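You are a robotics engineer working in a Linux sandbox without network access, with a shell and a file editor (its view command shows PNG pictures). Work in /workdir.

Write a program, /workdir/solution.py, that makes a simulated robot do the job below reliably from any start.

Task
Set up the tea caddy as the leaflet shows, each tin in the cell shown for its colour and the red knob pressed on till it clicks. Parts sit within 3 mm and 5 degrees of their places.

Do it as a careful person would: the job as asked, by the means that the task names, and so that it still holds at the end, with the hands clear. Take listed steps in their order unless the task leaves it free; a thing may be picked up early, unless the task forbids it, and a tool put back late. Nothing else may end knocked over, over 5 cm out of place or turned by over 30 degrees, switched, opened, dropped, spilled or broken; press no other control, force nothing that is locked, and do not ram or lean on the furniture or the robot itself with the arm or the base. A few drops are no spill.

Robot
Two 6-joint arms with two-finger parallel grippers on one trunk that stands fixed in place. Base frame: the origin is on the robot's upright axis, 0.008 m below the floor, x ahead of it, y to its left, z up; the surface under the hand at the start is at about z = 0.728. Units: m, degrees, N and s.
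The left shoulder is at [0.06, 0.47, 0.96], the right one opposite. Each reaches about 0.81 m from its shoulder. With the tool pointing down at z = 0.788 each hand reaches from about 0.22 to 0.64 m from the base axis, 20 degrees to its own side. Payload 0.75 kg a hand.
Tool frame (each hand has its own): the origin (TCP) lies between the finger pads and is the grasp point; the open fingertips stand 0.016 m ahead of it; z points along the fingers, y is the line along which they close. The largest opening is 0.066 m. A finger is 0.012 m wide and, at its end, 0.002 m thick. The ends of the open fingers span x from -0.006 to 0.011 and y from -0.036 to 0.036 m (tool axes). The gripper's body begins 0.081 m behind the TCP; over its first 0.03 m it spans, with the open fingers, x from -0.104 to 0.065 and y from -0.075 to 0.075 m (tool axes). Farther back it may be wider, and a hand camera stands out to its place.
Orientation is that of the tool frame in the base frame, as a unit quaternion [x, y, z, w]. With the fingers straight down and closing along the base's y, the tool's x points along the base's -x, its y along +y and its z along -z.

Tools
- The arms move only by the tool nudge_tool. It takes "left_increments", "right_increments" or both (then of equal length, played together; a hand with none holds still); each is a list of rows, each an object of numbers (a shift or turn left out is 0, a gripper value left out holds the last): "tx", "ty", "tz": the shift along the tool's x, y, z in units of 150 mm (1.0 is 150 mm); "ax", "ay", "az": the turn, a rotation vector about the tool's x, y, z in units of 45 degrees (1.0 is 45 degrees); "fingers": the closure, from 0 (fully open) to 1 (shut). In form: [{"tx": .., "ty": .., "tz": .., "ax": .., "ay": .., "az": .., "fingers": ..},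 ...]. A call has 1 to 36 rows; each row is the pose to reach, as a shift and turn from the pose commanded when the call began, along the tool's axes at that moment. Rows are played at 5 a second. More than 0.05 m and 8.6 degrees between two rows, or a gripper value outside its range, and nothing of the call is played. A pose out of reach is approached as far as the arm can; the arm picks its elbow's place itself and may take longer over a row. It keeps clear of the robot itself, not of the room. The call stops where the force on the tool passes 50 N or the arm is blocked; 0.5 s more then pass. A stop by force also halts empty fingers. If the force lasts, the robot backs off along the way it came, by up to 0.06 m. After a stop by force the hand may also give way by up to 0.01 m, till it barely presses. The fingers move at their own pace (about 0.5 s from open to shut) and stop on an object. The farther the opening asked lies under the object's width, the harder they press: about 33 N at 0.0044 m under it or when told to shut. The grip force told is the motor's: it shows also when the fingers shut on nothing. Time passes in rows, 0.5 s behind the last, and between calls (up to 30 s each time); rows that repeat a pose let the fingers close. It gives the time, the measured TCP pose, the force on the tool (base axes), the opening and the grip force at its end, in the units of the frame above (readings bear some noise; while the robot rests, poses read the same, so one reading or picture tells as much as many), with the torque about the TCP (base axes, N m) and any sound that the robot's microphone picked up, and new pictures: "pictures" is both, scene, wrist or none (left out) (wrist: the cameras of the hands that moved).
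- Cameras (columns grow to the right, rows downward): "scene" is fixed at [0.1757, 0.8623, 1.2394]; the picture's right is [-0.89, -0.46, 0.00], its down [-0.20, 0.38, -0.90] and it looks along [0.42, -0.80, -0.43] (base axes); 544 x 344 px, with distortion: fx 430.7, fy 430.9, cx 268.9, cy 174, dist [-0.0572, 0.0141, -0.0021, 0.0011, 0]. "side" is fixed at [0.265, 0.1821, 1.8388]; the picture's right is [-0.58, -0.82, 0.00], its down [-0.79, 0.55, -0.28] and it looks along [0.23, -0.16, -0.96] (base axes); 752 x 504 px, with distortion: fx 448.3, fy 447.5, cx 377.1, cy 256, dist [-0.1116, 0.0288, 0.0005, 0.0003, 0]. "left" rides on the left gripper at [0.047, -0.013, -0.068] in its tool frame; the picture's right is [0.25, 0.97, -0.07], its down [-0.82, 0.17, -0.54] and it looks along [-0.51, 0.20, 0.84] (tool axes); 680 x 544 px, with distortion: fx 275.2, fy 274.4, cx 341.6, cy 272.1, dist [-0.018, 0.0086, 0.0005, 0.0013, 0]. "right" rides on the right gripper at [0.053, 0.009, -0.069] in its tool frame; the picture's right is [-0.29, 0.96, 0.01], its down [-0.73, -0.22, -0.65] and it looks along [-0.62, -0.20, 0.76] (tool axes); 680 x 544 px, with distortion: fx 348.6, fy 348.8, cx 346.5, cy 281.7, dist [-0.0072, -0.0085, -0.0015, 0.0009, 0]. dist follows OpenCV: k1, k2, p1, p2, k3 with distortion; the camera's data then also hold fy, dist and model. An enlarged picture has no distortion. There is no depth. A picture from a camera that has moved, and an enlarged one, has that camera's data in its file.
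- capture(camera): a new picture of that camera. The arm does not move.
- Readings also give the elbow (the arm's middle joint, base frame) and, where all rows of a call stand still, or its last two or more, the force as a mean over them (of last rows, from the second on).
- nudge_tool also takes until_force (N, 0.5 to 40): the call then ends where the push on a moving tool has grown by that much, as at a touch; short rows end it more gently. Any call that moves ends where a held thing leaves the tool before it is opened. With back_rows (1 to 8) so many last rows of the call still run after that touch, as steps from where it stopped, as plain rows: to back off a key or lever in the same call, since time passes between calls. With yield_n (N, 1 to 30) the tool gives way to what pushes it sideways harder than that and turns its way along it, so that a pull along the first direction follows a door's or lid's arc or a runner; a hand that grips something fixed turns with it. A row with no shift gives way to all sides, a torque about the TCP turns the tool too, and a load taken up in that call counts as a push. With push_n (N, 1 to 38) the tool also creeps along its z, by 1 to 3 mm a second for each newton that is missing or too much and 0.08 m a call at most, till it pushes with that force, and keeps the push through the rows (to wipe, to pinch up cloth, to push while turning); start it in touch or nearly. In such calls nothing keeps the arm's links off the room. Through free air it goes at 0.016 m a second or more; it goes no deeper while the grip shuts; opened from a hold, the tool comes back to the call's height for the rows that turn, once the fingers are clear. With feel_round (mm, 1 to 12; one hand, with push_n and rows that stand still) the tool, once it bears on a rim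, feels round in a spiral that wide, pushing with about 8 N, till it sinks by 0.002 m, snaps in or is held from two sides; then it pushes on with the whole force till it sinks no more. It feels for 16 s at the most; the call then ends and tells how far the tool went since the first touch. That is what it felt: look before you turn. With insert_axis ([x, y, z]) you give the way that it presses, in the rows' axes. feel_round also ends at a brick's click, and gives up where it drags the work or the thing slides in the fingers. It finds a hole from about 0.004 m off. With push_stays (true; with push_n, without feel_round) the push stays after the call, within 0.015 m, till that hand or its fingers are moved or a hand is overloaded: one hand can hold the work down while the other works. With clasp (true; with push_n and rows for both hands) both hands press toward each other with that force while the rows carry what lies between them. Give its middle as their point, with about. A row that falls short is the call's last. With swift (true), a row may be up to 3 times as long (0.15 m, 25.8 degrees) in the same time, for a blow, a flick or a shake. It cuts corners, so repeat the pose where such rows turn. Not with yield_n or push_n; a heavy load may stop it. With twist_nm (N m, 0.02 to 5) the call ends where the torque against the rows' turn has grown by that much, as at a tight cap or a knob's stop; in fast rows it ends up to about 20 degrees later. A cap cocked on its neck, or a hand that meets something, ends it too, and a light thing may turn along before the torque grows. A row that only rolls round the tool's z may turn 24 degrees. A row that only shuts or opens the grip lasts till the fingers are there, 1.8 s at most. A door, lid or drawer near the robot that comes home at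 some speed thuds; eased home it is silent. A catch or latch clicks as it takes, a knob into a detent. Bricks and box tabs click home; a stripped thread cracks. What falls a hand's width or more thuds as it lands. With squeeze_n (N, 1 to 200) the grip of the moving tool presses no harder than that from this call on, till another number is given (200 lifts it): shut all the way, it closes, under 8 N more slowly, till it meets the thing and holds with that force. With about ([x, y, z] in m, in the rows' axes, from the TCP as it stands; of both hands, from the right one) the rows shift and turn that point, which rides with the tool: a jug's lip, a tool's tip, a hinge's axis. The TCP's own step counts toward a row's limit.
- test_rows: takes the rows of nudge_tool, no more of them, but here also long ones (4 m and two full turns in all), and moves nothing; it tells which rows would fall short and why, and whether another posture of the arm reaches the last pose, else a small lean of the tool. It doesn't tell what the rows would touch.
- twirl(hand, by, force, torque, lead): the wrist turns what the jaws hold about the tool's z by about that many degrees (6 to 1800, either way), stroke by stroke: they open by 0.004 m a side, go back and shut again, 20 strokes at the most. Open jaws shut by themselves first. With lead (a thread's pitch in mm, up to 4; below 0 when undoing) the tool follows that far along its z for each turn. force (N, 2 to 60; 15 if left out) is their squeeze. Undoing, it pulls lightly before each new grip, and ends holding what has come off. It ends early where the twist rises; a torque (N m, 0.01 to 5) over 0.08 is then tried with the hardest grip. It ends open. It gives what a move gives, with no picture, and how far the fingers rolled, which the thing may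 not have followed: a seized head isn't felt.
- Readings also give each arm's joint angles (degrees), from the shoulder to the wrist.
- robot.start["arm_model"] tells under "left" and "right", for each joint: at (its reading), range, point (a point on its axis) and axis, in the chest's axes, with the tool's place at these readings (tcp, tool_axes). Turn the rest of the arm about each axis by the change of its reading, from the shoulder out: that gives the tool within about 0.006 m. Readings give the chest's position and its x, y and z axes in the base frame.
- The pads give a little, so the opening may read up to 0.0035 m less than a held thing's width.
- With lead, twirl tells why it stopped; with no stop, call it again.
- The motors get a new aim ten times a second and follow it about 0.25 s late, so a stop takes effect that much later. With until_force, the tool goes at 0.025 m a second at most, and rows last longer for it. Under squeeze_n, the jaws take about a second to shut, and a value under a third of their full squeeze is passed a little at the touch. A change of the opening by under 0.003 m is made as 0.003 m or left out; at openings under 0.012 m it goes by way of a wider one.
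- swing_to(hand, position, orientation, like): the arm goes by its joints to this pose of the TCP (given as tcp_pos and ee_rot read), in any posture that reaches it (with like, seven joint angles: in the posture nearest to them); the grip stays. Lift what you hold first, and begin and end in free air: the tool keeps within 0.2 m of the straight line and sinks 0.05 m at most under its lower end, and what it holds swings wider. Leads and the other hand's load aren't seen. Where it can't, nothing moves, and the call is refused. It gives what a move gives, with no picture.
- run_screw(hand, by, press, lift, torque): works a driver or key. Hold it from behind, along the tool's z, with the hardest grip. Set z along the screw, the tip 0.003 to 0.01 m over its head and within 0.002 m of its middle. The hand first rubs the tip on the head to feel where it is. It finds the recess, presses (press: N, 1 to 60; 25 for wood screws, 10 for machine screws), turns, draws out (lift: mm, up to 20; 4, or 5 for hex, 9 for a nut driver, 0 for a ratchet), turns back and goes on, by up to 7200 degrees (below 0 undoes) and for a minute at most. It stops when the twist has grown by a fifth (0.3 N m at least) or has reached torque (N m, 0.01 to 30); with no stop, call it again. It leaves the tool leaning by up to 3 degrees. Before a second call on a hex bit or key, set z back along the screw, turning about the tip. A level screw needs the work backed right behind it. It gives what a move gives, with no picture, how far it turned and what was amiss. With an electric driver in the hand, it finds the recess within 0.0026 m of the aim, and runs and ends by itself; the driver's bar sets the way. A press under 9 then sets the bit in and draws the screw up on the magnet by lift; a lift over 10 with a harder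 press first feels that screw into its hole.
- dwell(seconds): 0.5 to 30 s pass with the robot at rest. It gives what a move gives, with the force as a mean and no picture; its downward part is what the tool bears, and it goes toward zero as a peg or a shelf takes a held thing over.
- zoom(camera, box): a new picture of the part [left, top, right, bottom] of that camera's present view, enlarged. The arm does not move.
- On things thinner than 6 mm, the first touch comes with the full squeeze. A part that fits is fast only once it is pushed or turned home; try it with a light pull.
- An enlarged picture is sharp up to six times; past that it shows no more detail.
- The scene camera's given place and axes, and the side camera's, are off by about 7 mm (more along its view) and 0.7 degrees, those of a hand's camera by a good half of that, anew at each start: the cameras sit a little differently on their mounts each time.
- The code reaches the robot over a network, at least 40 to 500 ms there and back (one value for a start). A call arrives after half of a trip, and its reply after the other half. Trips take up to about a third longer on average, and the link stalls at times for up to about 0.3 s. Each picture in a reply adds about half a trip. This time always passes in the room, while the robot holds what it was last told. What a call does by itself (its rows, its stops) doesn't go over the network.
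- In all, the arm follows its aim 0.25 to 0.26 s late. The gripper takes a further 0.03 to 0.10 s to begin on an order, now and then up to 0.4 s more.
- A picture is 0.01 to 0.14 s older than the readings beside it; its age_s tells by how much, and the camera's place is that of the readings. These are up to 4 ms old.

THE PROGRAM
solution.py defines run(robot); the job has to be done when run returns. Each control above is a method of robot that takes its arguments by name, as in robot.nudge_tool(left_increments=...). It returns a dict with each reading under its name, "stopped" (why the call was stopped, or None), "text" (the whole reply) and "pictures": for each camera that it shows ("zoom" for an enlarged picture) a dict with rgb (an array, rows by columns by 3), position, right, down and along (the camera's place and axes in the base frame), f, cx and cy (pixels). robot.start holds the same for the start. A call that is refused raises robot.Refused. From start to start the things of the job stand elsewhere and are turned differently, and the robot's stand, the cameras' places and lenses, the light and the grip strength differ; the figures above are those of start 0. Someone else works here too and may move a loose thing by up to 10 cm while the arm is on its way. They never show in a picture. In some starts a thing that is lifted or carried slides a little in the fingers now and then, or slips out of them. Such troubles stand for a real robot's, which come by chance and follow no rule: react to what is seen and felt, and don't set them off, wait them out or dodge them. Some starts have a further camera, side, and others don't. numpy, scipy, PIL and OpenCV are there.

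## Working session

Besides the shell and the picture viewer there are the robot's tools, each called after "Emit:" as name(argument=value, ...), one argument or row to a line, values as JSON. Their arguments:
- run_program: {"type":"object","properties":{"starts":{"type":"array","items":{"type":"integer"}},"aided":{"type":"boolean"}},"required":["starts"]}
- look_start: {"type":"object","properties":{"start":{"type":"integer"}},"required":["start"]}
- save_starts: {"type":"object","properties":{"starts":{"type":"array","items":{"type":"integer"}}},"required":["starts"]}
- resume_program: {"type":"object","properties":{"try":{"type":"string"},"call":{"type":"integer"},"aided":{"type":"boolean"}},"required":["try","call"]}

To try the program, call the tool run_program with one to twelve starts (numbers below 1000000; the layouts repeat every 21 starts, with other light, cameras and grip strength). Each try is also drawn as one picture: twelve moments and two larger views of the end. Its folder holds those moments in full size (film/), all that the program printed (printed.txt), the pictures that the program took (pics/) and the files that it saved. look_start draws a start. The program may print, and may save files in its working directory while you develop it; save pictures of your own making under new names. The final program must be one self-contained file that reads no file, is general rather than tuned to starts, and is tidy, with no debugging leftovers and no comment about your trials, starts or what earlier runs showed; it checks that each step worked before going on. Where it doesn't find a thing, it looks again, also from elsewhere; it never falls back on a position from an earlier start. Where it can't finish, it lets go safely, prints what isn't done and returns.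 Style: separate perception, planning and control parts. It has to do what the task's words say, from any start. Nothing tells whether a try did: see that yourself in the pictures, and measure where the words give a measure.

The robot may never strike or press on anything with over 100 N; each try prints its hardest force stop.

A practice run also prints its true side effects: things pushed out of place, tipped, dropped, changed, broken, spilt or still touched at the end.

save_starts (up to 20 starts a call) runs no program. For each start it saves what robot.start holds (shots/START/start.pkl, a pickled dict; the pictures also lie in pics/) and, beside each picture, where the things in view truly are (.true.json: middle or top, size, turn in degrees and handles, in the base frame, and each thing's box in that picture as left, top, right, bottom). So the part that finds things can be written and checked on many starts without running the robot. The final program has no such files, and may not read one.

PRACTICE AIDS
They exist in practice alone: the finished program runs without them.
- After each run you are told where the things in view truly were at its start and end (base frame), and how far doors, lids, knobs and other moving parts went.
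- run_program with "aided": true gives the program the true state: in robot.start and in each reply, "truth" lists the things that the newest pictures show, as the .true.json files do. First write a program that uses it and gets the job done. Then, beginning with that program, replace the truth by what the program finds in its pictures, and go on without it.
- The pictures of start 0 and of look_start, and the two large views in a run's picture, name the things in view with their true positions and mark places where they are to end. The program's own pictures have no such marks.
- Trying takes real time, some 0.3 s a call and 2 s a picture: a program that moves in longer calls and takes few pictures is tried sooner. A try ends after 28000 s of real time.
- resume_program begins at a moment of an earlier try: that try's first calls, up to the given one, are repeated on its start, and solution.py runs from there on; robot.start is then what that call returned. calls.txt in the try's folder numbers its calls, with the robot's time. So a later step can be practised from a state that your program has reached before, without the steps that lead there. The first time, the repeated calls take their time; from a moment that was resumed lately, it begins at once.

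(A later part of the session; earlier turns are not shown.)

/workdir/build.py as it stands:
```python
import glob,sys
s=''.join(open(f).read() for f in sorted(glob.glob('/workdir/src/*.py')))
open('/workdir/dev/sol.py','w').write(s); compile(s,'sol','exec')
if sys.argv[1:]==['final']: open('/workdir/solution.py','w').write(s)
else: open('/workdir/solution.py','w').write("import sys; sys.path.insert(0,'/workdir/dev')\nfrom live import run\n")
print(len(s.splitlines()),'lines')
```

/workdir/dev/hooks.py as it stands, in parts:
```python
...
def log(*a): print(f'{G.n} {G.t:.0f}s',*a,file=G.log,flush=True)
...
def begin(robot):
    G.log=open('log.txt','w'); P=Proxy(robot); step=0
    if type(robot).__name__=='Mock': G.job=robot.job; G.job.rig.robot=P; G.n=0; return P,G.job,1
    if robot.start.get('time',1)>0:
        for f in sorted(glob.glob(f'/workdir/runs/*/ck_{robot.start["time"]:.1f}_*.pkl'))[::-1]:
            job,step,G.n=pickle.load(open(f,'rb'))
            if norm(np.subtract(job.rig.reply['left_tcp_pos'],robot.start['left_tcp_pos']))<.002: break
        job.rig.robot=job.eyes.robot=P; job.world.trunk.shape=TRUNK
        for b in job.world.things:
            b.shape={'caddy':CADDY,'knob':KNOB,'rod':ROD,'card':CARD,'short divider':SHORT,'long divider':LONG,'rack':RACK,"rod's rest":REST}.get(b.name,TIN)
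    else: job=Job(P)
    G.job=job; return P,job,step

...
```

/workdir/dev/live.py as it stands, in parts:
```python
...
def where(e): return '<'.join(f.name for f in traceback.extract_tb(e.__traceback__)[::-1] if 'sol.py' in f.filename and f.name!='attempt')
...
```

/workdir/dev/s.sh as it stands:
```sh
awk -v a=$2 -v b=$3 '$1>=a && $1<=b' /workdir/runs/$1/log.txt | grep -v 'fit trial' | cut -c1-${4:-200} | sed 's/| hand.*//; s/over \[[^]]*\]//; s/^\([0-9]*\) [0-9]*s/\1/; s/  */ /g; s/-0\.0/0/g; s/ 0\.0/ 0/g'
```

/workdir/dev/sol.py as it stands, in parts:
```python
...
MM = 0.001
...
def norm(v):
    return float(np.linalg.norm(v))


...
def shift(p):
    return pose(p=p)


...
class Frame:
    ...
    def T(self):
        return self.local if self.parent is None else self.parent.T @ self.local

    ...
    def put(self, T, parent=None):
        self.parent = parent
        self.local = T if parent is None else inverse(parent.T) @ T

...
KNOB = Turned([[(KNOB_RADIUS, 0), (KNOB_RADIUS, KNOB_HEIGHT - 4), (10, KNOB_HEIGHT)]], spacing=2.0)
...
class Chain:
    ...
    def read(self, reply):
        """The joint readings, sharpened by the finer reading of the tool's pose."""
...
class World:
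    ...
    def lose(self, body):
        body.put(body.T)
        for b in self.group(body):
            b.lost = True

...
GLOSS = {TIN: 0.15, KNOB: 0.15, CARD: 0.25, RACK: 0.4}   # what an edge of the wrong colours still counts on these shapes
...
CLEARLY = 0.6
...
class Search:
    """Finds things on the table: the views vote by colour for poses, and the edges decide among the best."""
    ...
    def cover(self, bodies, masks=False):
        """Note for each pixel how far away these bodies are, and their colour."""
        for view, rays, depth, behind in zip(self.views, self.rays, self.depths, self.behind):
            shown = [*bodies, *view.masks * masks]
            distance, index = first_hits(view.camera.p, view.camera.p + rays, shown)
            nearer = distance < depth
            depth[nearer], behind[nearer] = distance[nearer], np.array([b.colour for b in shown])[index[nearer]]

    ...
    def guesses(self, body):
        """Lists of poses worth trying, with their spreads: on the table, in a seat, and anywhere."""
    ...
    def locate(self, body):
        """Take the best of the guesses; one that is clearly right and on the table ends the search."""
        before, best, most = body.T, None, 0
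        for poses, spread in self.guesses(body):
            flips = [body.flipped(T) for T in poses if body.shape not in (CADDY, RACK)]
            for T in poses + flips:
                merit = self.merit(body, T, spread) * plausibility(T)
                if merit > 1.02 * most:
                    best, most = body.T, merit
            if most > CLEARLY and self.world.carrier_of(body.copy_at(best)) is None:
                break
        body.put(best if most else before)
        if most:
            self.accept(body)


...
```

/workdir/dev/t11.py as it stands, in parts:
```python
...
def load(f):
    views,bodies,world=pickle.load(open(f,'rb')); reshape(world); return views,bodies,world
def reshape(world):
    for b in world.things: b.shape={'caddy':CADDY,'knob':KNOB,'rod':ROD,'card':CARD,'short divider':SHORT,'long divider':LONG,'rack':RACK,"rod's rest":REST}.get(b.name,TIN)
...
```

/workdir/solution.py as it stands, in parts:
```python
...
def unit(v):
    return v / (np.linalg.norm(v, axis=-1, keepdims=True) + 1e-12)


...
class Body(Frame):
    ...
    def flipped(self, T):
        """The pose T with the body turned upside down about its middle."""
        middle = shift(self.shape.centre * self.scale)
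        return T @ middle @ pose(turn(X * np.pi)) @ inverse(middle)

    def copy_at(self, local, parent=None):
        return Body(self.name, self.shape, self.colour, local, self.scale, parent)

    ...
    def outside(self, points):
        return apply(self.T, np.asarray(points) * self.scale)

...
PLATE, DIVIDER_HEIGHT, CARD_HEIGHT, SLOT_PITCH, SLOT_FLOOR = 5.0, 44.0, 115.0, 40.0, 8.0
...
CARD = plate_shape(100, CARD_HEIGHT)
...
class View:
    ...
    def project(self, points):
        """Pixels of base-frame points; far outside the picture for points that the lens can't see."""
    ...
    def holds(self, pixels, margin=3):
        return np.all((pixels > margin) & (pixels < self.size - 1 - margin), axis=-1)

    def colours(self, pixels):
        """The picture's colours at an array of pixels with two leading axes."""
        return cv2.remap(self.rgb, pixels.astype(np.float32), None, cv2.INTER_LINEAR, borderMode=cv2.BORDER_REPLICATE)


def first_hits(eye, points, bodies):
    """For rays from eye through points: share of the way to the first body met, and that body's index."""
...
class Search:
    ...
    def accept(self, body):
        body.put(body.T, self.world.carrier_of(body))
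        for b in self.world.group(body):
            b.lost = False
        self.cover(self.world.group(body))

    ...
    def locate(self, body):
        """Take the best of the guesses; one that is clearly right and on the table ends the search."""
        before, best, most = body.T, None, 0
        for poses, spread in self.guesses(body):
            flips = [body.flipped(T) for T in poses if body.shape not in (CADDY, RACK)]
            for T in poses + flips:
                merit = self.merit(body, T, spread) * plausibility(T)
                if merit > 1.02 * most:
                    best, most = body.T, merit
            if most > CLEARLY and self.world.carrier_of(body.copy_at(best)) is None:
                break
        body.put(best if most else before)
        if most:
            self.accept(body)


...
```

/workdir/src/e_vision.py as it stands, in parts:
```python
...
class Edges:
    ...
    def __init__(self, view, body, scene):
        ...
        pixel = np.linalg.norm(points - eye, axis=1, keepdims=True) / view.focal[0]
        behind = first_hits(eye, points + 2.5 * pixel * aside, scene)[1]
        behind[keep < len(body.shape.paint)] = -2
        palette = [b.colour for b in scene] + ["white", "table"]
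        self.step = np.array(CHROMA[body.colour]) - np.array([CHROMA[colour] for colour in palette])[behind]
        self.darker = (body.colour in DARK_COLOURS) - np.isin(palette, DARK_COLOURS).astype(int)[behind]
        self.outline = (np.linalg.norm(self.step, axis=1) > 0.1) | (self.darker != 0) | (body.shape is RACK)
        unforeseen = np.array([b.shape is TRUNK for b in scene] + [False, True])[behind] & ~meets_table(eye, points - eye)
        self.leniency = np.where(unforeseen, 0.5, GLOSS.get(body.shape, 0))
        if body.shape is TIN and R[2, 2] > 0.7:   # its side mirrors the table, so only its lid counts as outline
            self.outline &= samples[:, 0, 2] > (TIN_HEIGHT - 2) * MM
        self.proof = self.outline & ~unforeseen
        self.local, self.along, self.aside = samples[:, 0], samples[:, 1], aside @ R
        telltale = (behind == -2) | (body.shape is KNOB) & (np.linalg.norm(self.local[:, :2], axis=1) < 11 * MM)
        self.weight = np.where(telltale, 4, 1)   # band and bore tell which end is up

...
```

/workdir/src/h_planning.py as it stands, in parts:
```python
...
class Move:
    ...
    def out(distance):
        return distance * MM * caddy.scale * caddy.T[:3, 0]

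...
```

```bash
cd /workdir/dev && cat > t64.py <<'E'
from hooks import *
import sys,glob
# re-finding of the knob, with and without gloss
for f in sorted(glob.glob('../runs/03[3-9]_*/loc_*.pkl')):
    log_=open(f.rsplit('/',1)[0]+'/log.txt').read(); n=int(f[-8:-4])
    if not any(l.startswith(f'{n} ') and 'found knob' in l for l in log_.split('\n')): continue
    try: views,b,w,c=pickle.load(open(f,'rb'))
    except Exception as e: print(f,e); continue
    b=w.knob; T0=b.T; out=[]
    for g in (0,.15):
        sol.GLOSS[KNOB]=g; w.lose(b); b.put(shift((0,0,.3))@T0); M=[]
        S=Search(views,w,T0[:3,3],(.2,.2)); S.cover(w.known); _m=S.merit
        def mm(b,T,sp): r=_m(b,T,sp); M.append('%d'%(100*r)); return r
        S.merit=mm; S.locate(b); out.append('%.0fmm dot %.2f %s'%(norm(b.p-T0[:3,3])/MM,b.T[:3,2]@T0[:3,2],'/'.join(M[:8])))
    print(f[8:],'up %.1f'%T0[2,2],out,flush=True)
for n in (736,):
    views,loose,w=pickle.load(open(f'../runs/039_start238/dump_0{n}.pkl','rb'))
    print([b.name for b in loose])
E
python3 t64.py
```

```text
034_start139/loc_0225.pkl up 1.0 ['0mm dot 1.00 95/48', '0mm dot 1.00 97/51']
034_start139/loc_0235.pkl up 1.0 ['0mm dot 1.00 77/53', '0mm dot 1.00 81/55']
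035_start149/loc_0732.pkl up -0.0 ['0mm dot 1.00 56/46/73/100', '16mm dot -0.00 62/48']
035_start165/loc_0045.pkl up 1.0 ['0mm dot 1.00 73/53', '0mm dot 1.00 78/58']
['knob']
```

```bash
cd /workdir && cat > /tmp/e.py <<'E'
from dev.ed import *
sub('f_finding','''        before, best, most = body.T, None, 0
        for poses, spread in self.guesses(body):''','''        before, best, most = body.T, None, 0
        enough = 1.4 * CLEARLY if body.shape is KNOB else CLEARLY   # a lying knob looks much like a standing one
        for poses, spread in self.guesses(body):''')
sub('f_finding','''            if most > CLEARLY and self.world.carrier_of''','''            if most > enough and self.world.carrier_of''')
E
PYTHONPATH=. python3 /tmp/e.py && python3 build.py && (cd dev; python3 t64.py) && echo '{"249": {"steps": [5, 6]}}' > dev/plan.json; grep -n "513.0" runs/039_start249/calls.txt
```

```text
2894 lines
034_start139/loc_0225.pkl up 1.0 ['0mm dot 1.00 95/48', '0mm dot 1.00 97/51']
034_start139/loc_0235.pkl up 1.0 ['15mm dot -0.10 77/53/53/71/0/0/80/78', '14mm dot -0.11 81/55/55/73/0/0/84/85']
035_start149/loc_0732.pkl up -0.0 ['0mm dot 1.00 56/46/73/100', '0mm dot 1.00 62/48/75/102']
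035_start165/loc_0045.pkl up 1.0 ['7mm dot 0.11 73/53/67/74/0/0/76/67', '19mm dot -0.43 78/58/71/74/0/0/82/69']
['knob']
314:314 513.0 s dwell
```

```bash
cd /workdir && cp bak/11/f_finding.py bak/11/e_vision.py src/ && cat > /tmp/e.py <<'E'
from dev.ed import *
sub('e_vision','''        self.leniency = np.where(unforeseen, 0.5, GLOSS.get(body.shape, 0))
''','''        shaded = body.shape is KNOB and body.parent is not None
        self.leniency = np.where(unforeseen, 0.5, GLOSS.get(body.shape, 0.15 * shaded))
''')
sub('dev/hooks.py',"job.rig.robot=job.eyes.robot=P;","[a.__dict__.setdefault('taken',None) for a in job.arms]; job.rig.robot=job.eyes.robot=P;")
E
PYTHONPATH=. python3 /tmp/e.py && python3 build.py
```

```text
2894 lines
```

Emit:
resume_program(
  try="039_start249",
  call=314,
  aided=true,
)

```text
start 249: the program ran to its end; ended at 620 s after 78 calls; force stops 0; side effects: none; picture: runs/040_start249/film.png
truly, at the start (base frame, m): tea caddy middle [0.575, 0.031, 0.793], turned -91.0 degrees; short divider middle [0.505, 0.352, 0.744], turned -85.0 degrees; short divider middle [0.544, 0.356, 0.744], turned -85.0 degrees; short divider middle [0.584, 0.359, 0.744], turned -85.0 degrees; long divider middle [0.624, 0.357, 0.744], turned -86.0 degrees; tea menu card middle [0.664, 0.365, 0.78], turned -85.0 degrees; assam tea tin middle [0.682, -0.363, 0.757], turned -132.0 degrees; green tea tin middle [0.437, -0.389, 0.757], turned -142.0 degrees; chamomile tea tin middle [0.709, -0.188, 0.757], turned -34.0 degrees; mint tea tin middle [0.634, -0.217, 0.757], turned -97.0 degrees; rooibos tea tin middle [0.51, -0.365, 0.757], turned -86.0 degrees; berry tea tin middle [0.496, -0.253, 0.757], turned -66.0 degrees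; jasmine tea tin middle [0.335, -0.244, 0.757], turned -120.0 degrees; chai tea tin middle [0.611, -0.333, 0.757], turned -72.0 degrees; caddy handle middle [0.424, 0.015, 0.738], turned -173.0 degrees; handle knob middle [0.306, -0.024, 0.725], turned -73.0 degrees
truly, at the end (base frame, m): tea caddy middle [0.291, 0.015, 0.793], turned -91.0 degrees; short divider middle [0.284, -0.05, 0.744], turned 179.0 degrees; short divider middle [0.285, 0.015, 0.744], turned -1.0 degrees; short divider middle [0.286, 0.08, 0.744], turned 179.0 degrees; long divider middle [0.285, 0.014, 0.744], turned -91.0 degrees; tea menu card middle [0.362, 0.015, 0.802], turned -91.0 degrees; assam tea tin middle [0.682, -0.363, 0.757], turned -132.0 degrees; green tea tin middle [0.437, -0.389, 0.757], turned -142.0 degrees; chamomile tea tin middle [0.709, -0.188, 0.757], turned -34.0 degrees; mint tea tin middle [0.634, -0.217, 0.757], turned -97.0 degrees; rooibos tea tin middle [0.51, -0.365, 0.757], turned -86.0 degrees; berry tea tin middle [0.496, -0.253, 0.757], turned -66.0 degrees; jasmine tea tin middle [0.335, -0.244, 0.757], turned -120.0 degrees; chai tea tin middle [0.611, -0.333, 0.757], turned -72.0 degrees; caddy handle middle [0.424, 0.015, 0.738], turned -173.0 degrees; handle knob middle [0.494, -0.5, 0.725], turned -133.0 degrees
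DONE 392 nojudge ValueError('matmul: Input operand 1 has a mismatch in its co
```

```bash
cd /workdir && cp bak/solution_036.py solution.py; bash dev/s.sh 040_start249 332 366 170
```

```text
332 . move_by l 7 [572.9 401.5 791.1] w 30.4 F [-0.4 -0.4 -2.3]
333 fit slide | rack 218 0.95 [-0.2 0.3 0.1 -0.1 0.1 0.1] 
334 . travel l 20 [634.6 370.4 876.8] w 12.4 F [-7.5 0.2 -0.5]
335 fit size_up | card 67 0.83 [0.4 0.2 -0.1 -3.1 -0.1 0] 
336 . settle l 2 [640.9 369.8 876.0] w 12.4 F [-7.6 0.6 -1.0]
336 settle 1 [1.0 0 0] [-0.2 0.1 0.2]
337 . settle l 8 [638.0 370.9 833.2] w 12.4 F [-4.5 0.4 1.1]
338 . settle l 2 [640.2 370.2 836.1] w 12.4 F [0.5 0.8 -1.2]
338 settle 2 [0.2 0.5 0.1] [0.1 0.2 0]
339 fit reach_for | card 69 0.84 [0 0 0 -0.1 0 -0.1] 
339 settle 0 [0.0 0.4 0.3] [0.1 0.3 -0.1]
339 TAKE left card
340 . grip l 2 [640.6 370.1 836.4] w 4.3 F [3.2 -0.3 0.3]
341 . move_by l 6 [639.9 369.8 871.6] w 4.3 F [-0.8 0 -3.3]
342 . travel l 20 [369.1 11.7 924.7] w 4.3 F [4.1 -5.8 -0.9]
342 WATCH right
343 . travel r 5 [505.3 -123.6 904.7] w 65.7 F [4.3 1.7 -2.2]
346 fit track_held | caddy 411 0.87 [0.2 0.2 0 0 0 -0.1] | card 165 0.97 [0.0 -0.7 0.2 -0.3 0 0.2] 
347 . settle l 7 [368.4 12.2 892.8] w 4.3 F [-0.1 -1.2 0.2]
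347 settle 1 [-1.0 -0.6 1.2] [0.2 0 0.2]
350 fit track_held | caddy 369 0.87 [0 -0.2 0 0 0 0] | card 198 0.90 [-0.8 -0.6 -1.1 -0.4 0 0] 
351 . settle l 2 [368.1 14.5 888.8] w 4.3 F [4.0 -5.6 -1.8]
352 . settle l 2 [369.8 12.5 888.8] w 4.3 F [-3.2 5.5 -2.9]
353 . settle l 2 [368.6 13.6 885.0] w 4.3 F [0.3 -0.5 -0.7]
354 . settle l 2 [368.6 12.9 886.7] w 4.3 F [-2.8 3.9 -1.8]
355 . settle l 2 [368.6 12.8 886.7] w 4.3 F [-2.9 4.0 -1.7]
356 . settle l 2 [369.3 12.0 888.0] w 4.3 F [-2.6 3.9 -2.3]
356 settle 6 [0.6 -0.1 -0.3] [-0.1 0 -0.1]
357 . feed l 2 [367.9 13.0 883.4] w 4.3 F [0.6 -1.8 -0.4]
358 . feed l 3 [368.9 11.5 882.1] w 4.3 F [-3.9 7.4 0.6]
359 . feed l 2 [368.0 13.7 879.2] w 4.3 F [-1.8 0.6 -0.9]
360 . feed l 2 [369.1 11.7 877.9] w 4.3 F [-3.9 3.6 -1.4]
361 . feed l 2 [368.7 11.9 874.8] w 4.3 F [-0.7 0.4 -0.9]
362 . feed l 3 [369.2 11.9 870.2] w 4.3 F [1.1 -1.4 -0.3]
363 . feed l 3 [369.1 12.0 863.3] w 4.3 F [0.3 -0.9 0]
364 . feed l 2 [368.4 13.8 861.1] w 4.3 F [-2.1 1.1 -0.4]
364 feed 8 [0 1.9 0.6]
365 . ease l 3 [368.5 13.9 860.7] w 4.3 F [-0.9 2.1 -2.5]
```

```bash
cd /workdir && cat > /tmp/e.py <<'E'
from dev.ed import *
sub('f_finding','''        body.put(best if most else before)
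        if most:
            self.accept(body)
''','''        if most and body.shape is CARD:
            best = max((best, body.flipped(best)), key=lambda T: self.heading(body.copy_at(T)))
        body.put(best if most else before)
        if most:
            self.accept(body)

    def heading(self, card):
        """Above 0 where the views show lettering across the card's top, and below 0 where they show it blank."""
        rows = np.array([[(x, 0, z * CARD_HEIGHT) for x in range(-36, 37, 4)] for z in (0.74, 0.79, 0.84, 0.89)])
        points, total = card.outside(rows * MM), 0
        for view in self.views:
            pixels = view.project(points)
            free = first_hits(view.camera.p, np.vstack(points), self.world.known + view.masks)[0] > 1
            shown = view.holds(pixels) & free.reshape(len(rows), -1)
            steps = np.abs(np.diff(np.log(view.colours(pixels).min(2) + 20.0)))
            facing = abs(unit(card.middle - view.camera.p) @ card.T[:3, 1])
            total += (facing > 0.3) * facing * (np.minimum(steps, 0.4) - 0.1)[shown[:, 1:] & shown[:, :-1]].sum()
        return total
''')
E
PYTHONPATH=. python3 /tmp/e.py && python3 build.py && cp bak/solution_036.py solution.py; cd dev; cat > t65.py <<'E'
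from hooks import *
import glob
k=0
for f in sorted(glob.glob('../runs/03[1-9]_*/loc_*.pkl')):
    try: views,b,w,c=pickle.load(open(f,'rb'))
    except Exception as e: continue
    if w.card.lost or any(w.card.parent is not None and w.card.parent.name=='hand' for _ in [0]): continue
    T=w.card.T; par=w.card.parent and w.card.parent.name; w.card.lost=True
    S=Search.__new__(Search); S.views=views; S.world=w
    try: a,b=[S.heading(w.card.copy_at(t)) for t in (T,w.card.flipped(T))]
    except Exception as e: continue
    if a or b: print(f[8:21],par,'%.1f'%T[2,2],'%.0f/%.0f'%(a,b),'!!' if b>a else '',end=' | ')
E
python3 t65.py; echo; cd ..; grep -h "left the tool" runs/03[0-9]_*/log.txt | grep '!!' | sed -E 's/.*(stopped in row [0-9]+ of [0-9]+|stopped in row [0-9]+).*/\1/' | sort | uniq -c
```

```text
2909 lines
031_start11/l rack 1.0 6/-0  | 031_start18/l None -0.0 17/-17  | 031_start2/lo caddy 1.0 3/-1  | 031_start7/lo caddy 1.0 0/-0  | 031_start7/lo caddy 1.0 2/-0  | 032_start10/l None -0.3 -4/5 !! | 032_start10/l None 0.3 14/-10  | 032_start10/l None -0.0 -10/15 !! | 032_start10/l None -0.0 -10/16 !! | 032_start10/l None 0.0 -2/16 !! | 032_start10/l None 0.0 -7/34 !! | 032_start16/l caddy 1.0 5/-1  | 032_start18/l rack 0.8 -1/0 !! | 032_start18/l rack -0.6 -1/-1 !! | 032_start18/l rack -0.7 -1/-1  | 032_start18/l rack 0.7 -1/1 !! | 032_start2/lo rack 1.0 -0/1 !! | 032_start7/lo None 1.0 7/-4  | 033_start108/ rack 1.0 2/0  | 033_start113/ rack 1.0 9/-4  | 033_start114/ rack 1.0 8/0  | 033_start120/ rack 1.0 7/-1  | 033_start120/ rack 1.0 25/-3  | 033_start120/ rack 1.0 9/-2  | 033_start120/ rack 1.0 12/-2  | 033_start120/ rack 1.0 9/-2  | 033_start120/ rack 1.0 16/-3  | 033_start120/ rack 1.0 9/-1  | 033_start120/ rack 1.0 7/-3  | 034_start126/ rack 1.0 9/-2  |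 034_start126/ rack 1.0 13/-3  | 034_start126/ rack 1.0 27/-5  | 034_start126/ rack 1.0 13/-2  | 034_start126/ rack 1.0 14/-2  | 034_start126/ rack 1.0 11/-2  | 034_start126/ rack 1.0 17/-3  | 034_start126/ rack 1.0 12/-2  | 034_start126/ rack 1.0 16/-2  | 034_start126/ rack 1.0 12/-1  | 034_start128/ rack 1.0 2/-1  | 034_start130/ rack 1.0 11/-2  | 034_start130/ rack 1.0 18/-3  | 034_start130/ rack 1.0 0/-0  | 034_start133/ rack 1.0 5/-1  | 034_start137/ rack 1.0 7/-1  | 035_start126/ rack 1.0 9/-2  | 035_start126/ rack 1.0 12/-3  | 035_start126/ rack 1.0 24/-4  | 035_start126/ rack 1.0 11/-1  | 035_start126/ rack 1.0 6/-1  | 035_start149/ caddy 1.0 4/-0  | 035_start155/ rack 1.0 11/-2  | 035_start155/ caddy 1.0 0/-0  | 035_start157/ caddy 1.0 1/-1  | 035_start158/ rack 1.0 11/-2  | 035_start158/ caddy 1.0 0/-1  | 035_start165/ rack 1.0 13/-2  | 039_start234/ rack 1.0 7/-2  | 039_start235/ rack 1.0 8/-2  | 039_start237/ caddy 1.0 2/-1  | 039_start242/ caddy 1.0 0/-1  | 039_start244/ rack 1.0 13/-1  | 039_start247/ caddy 1.0 5/-1  | 039_start249/ rack 1.0 11/-1  | 039_start249/ rack 1.0 9/-2  | 
      1 643 888s !! ['stopped (right hand): the held thing left the tool; the commanded pose is now the measured one'] [0.2103, 0.1672, 0.9399] [0.7491, -0.2297, 0.8366]
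      1 stopped in row 1
      1 stopped in row 10
      1 stopped in row 12
      1 stopped in row 16
      1 stopped in row 3
      1 stopped in row 5
      7 stopped in row 6
      9 stopped in row 7
      1 stopped in row 8
      2 stopped in row 9
```

```bash
cd /workdir && echo '{}' > dev/plan.json && cp -r src bak/12 && wc -l src/*.py && grep -n "heading" src/*.py
```

```text
   114 src/a_geometry.py
   174 src/b_shapes.py
    72 src/c_parts.py
   104 src/d_kinematics.py
    90 src/d_world.py
   245 src/e_vision.py
   354 src/f_finding.py
    97 src/g_calibration.py
   118 src/g_tracking.py
   539 src/h_planning.py
   207 src/i_control.py
   291 src/j_skills.py
   504 src/k_job.py
  2909 total
src/f_finding.py:216:            best = max((best, body.flipped(best)), key=lambda T: self.heading(body.copy_at(T)))
src/f_finding.py:221:    def heading(self, card):
src/i_control.py:31:        self.aim, self.heading = self.neutral(self.q), np.zeros(6)
src/i_control.py:66:        self.heading = np.zeros(6)
src/i_control.py:73:            self.heading = np.where(moves, np.sign(q - resting), self.heading)
src/i_control.py:88:        expected = np.where(self.heading > 0, self.leads[1], self.leads[-1])
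src/i_control.py:89:        surprise = np.clip(self.aim - self.neutral(self.q) - expected, -DEG, DEG) * np.abs(self.heading) * LEARNING
src/i_control.py:91:            self.leads[sign] = self.leads[sign] + surprise * np.where(self.heading == sign, 1, [0.4] * 3 + [1] * 3)
```

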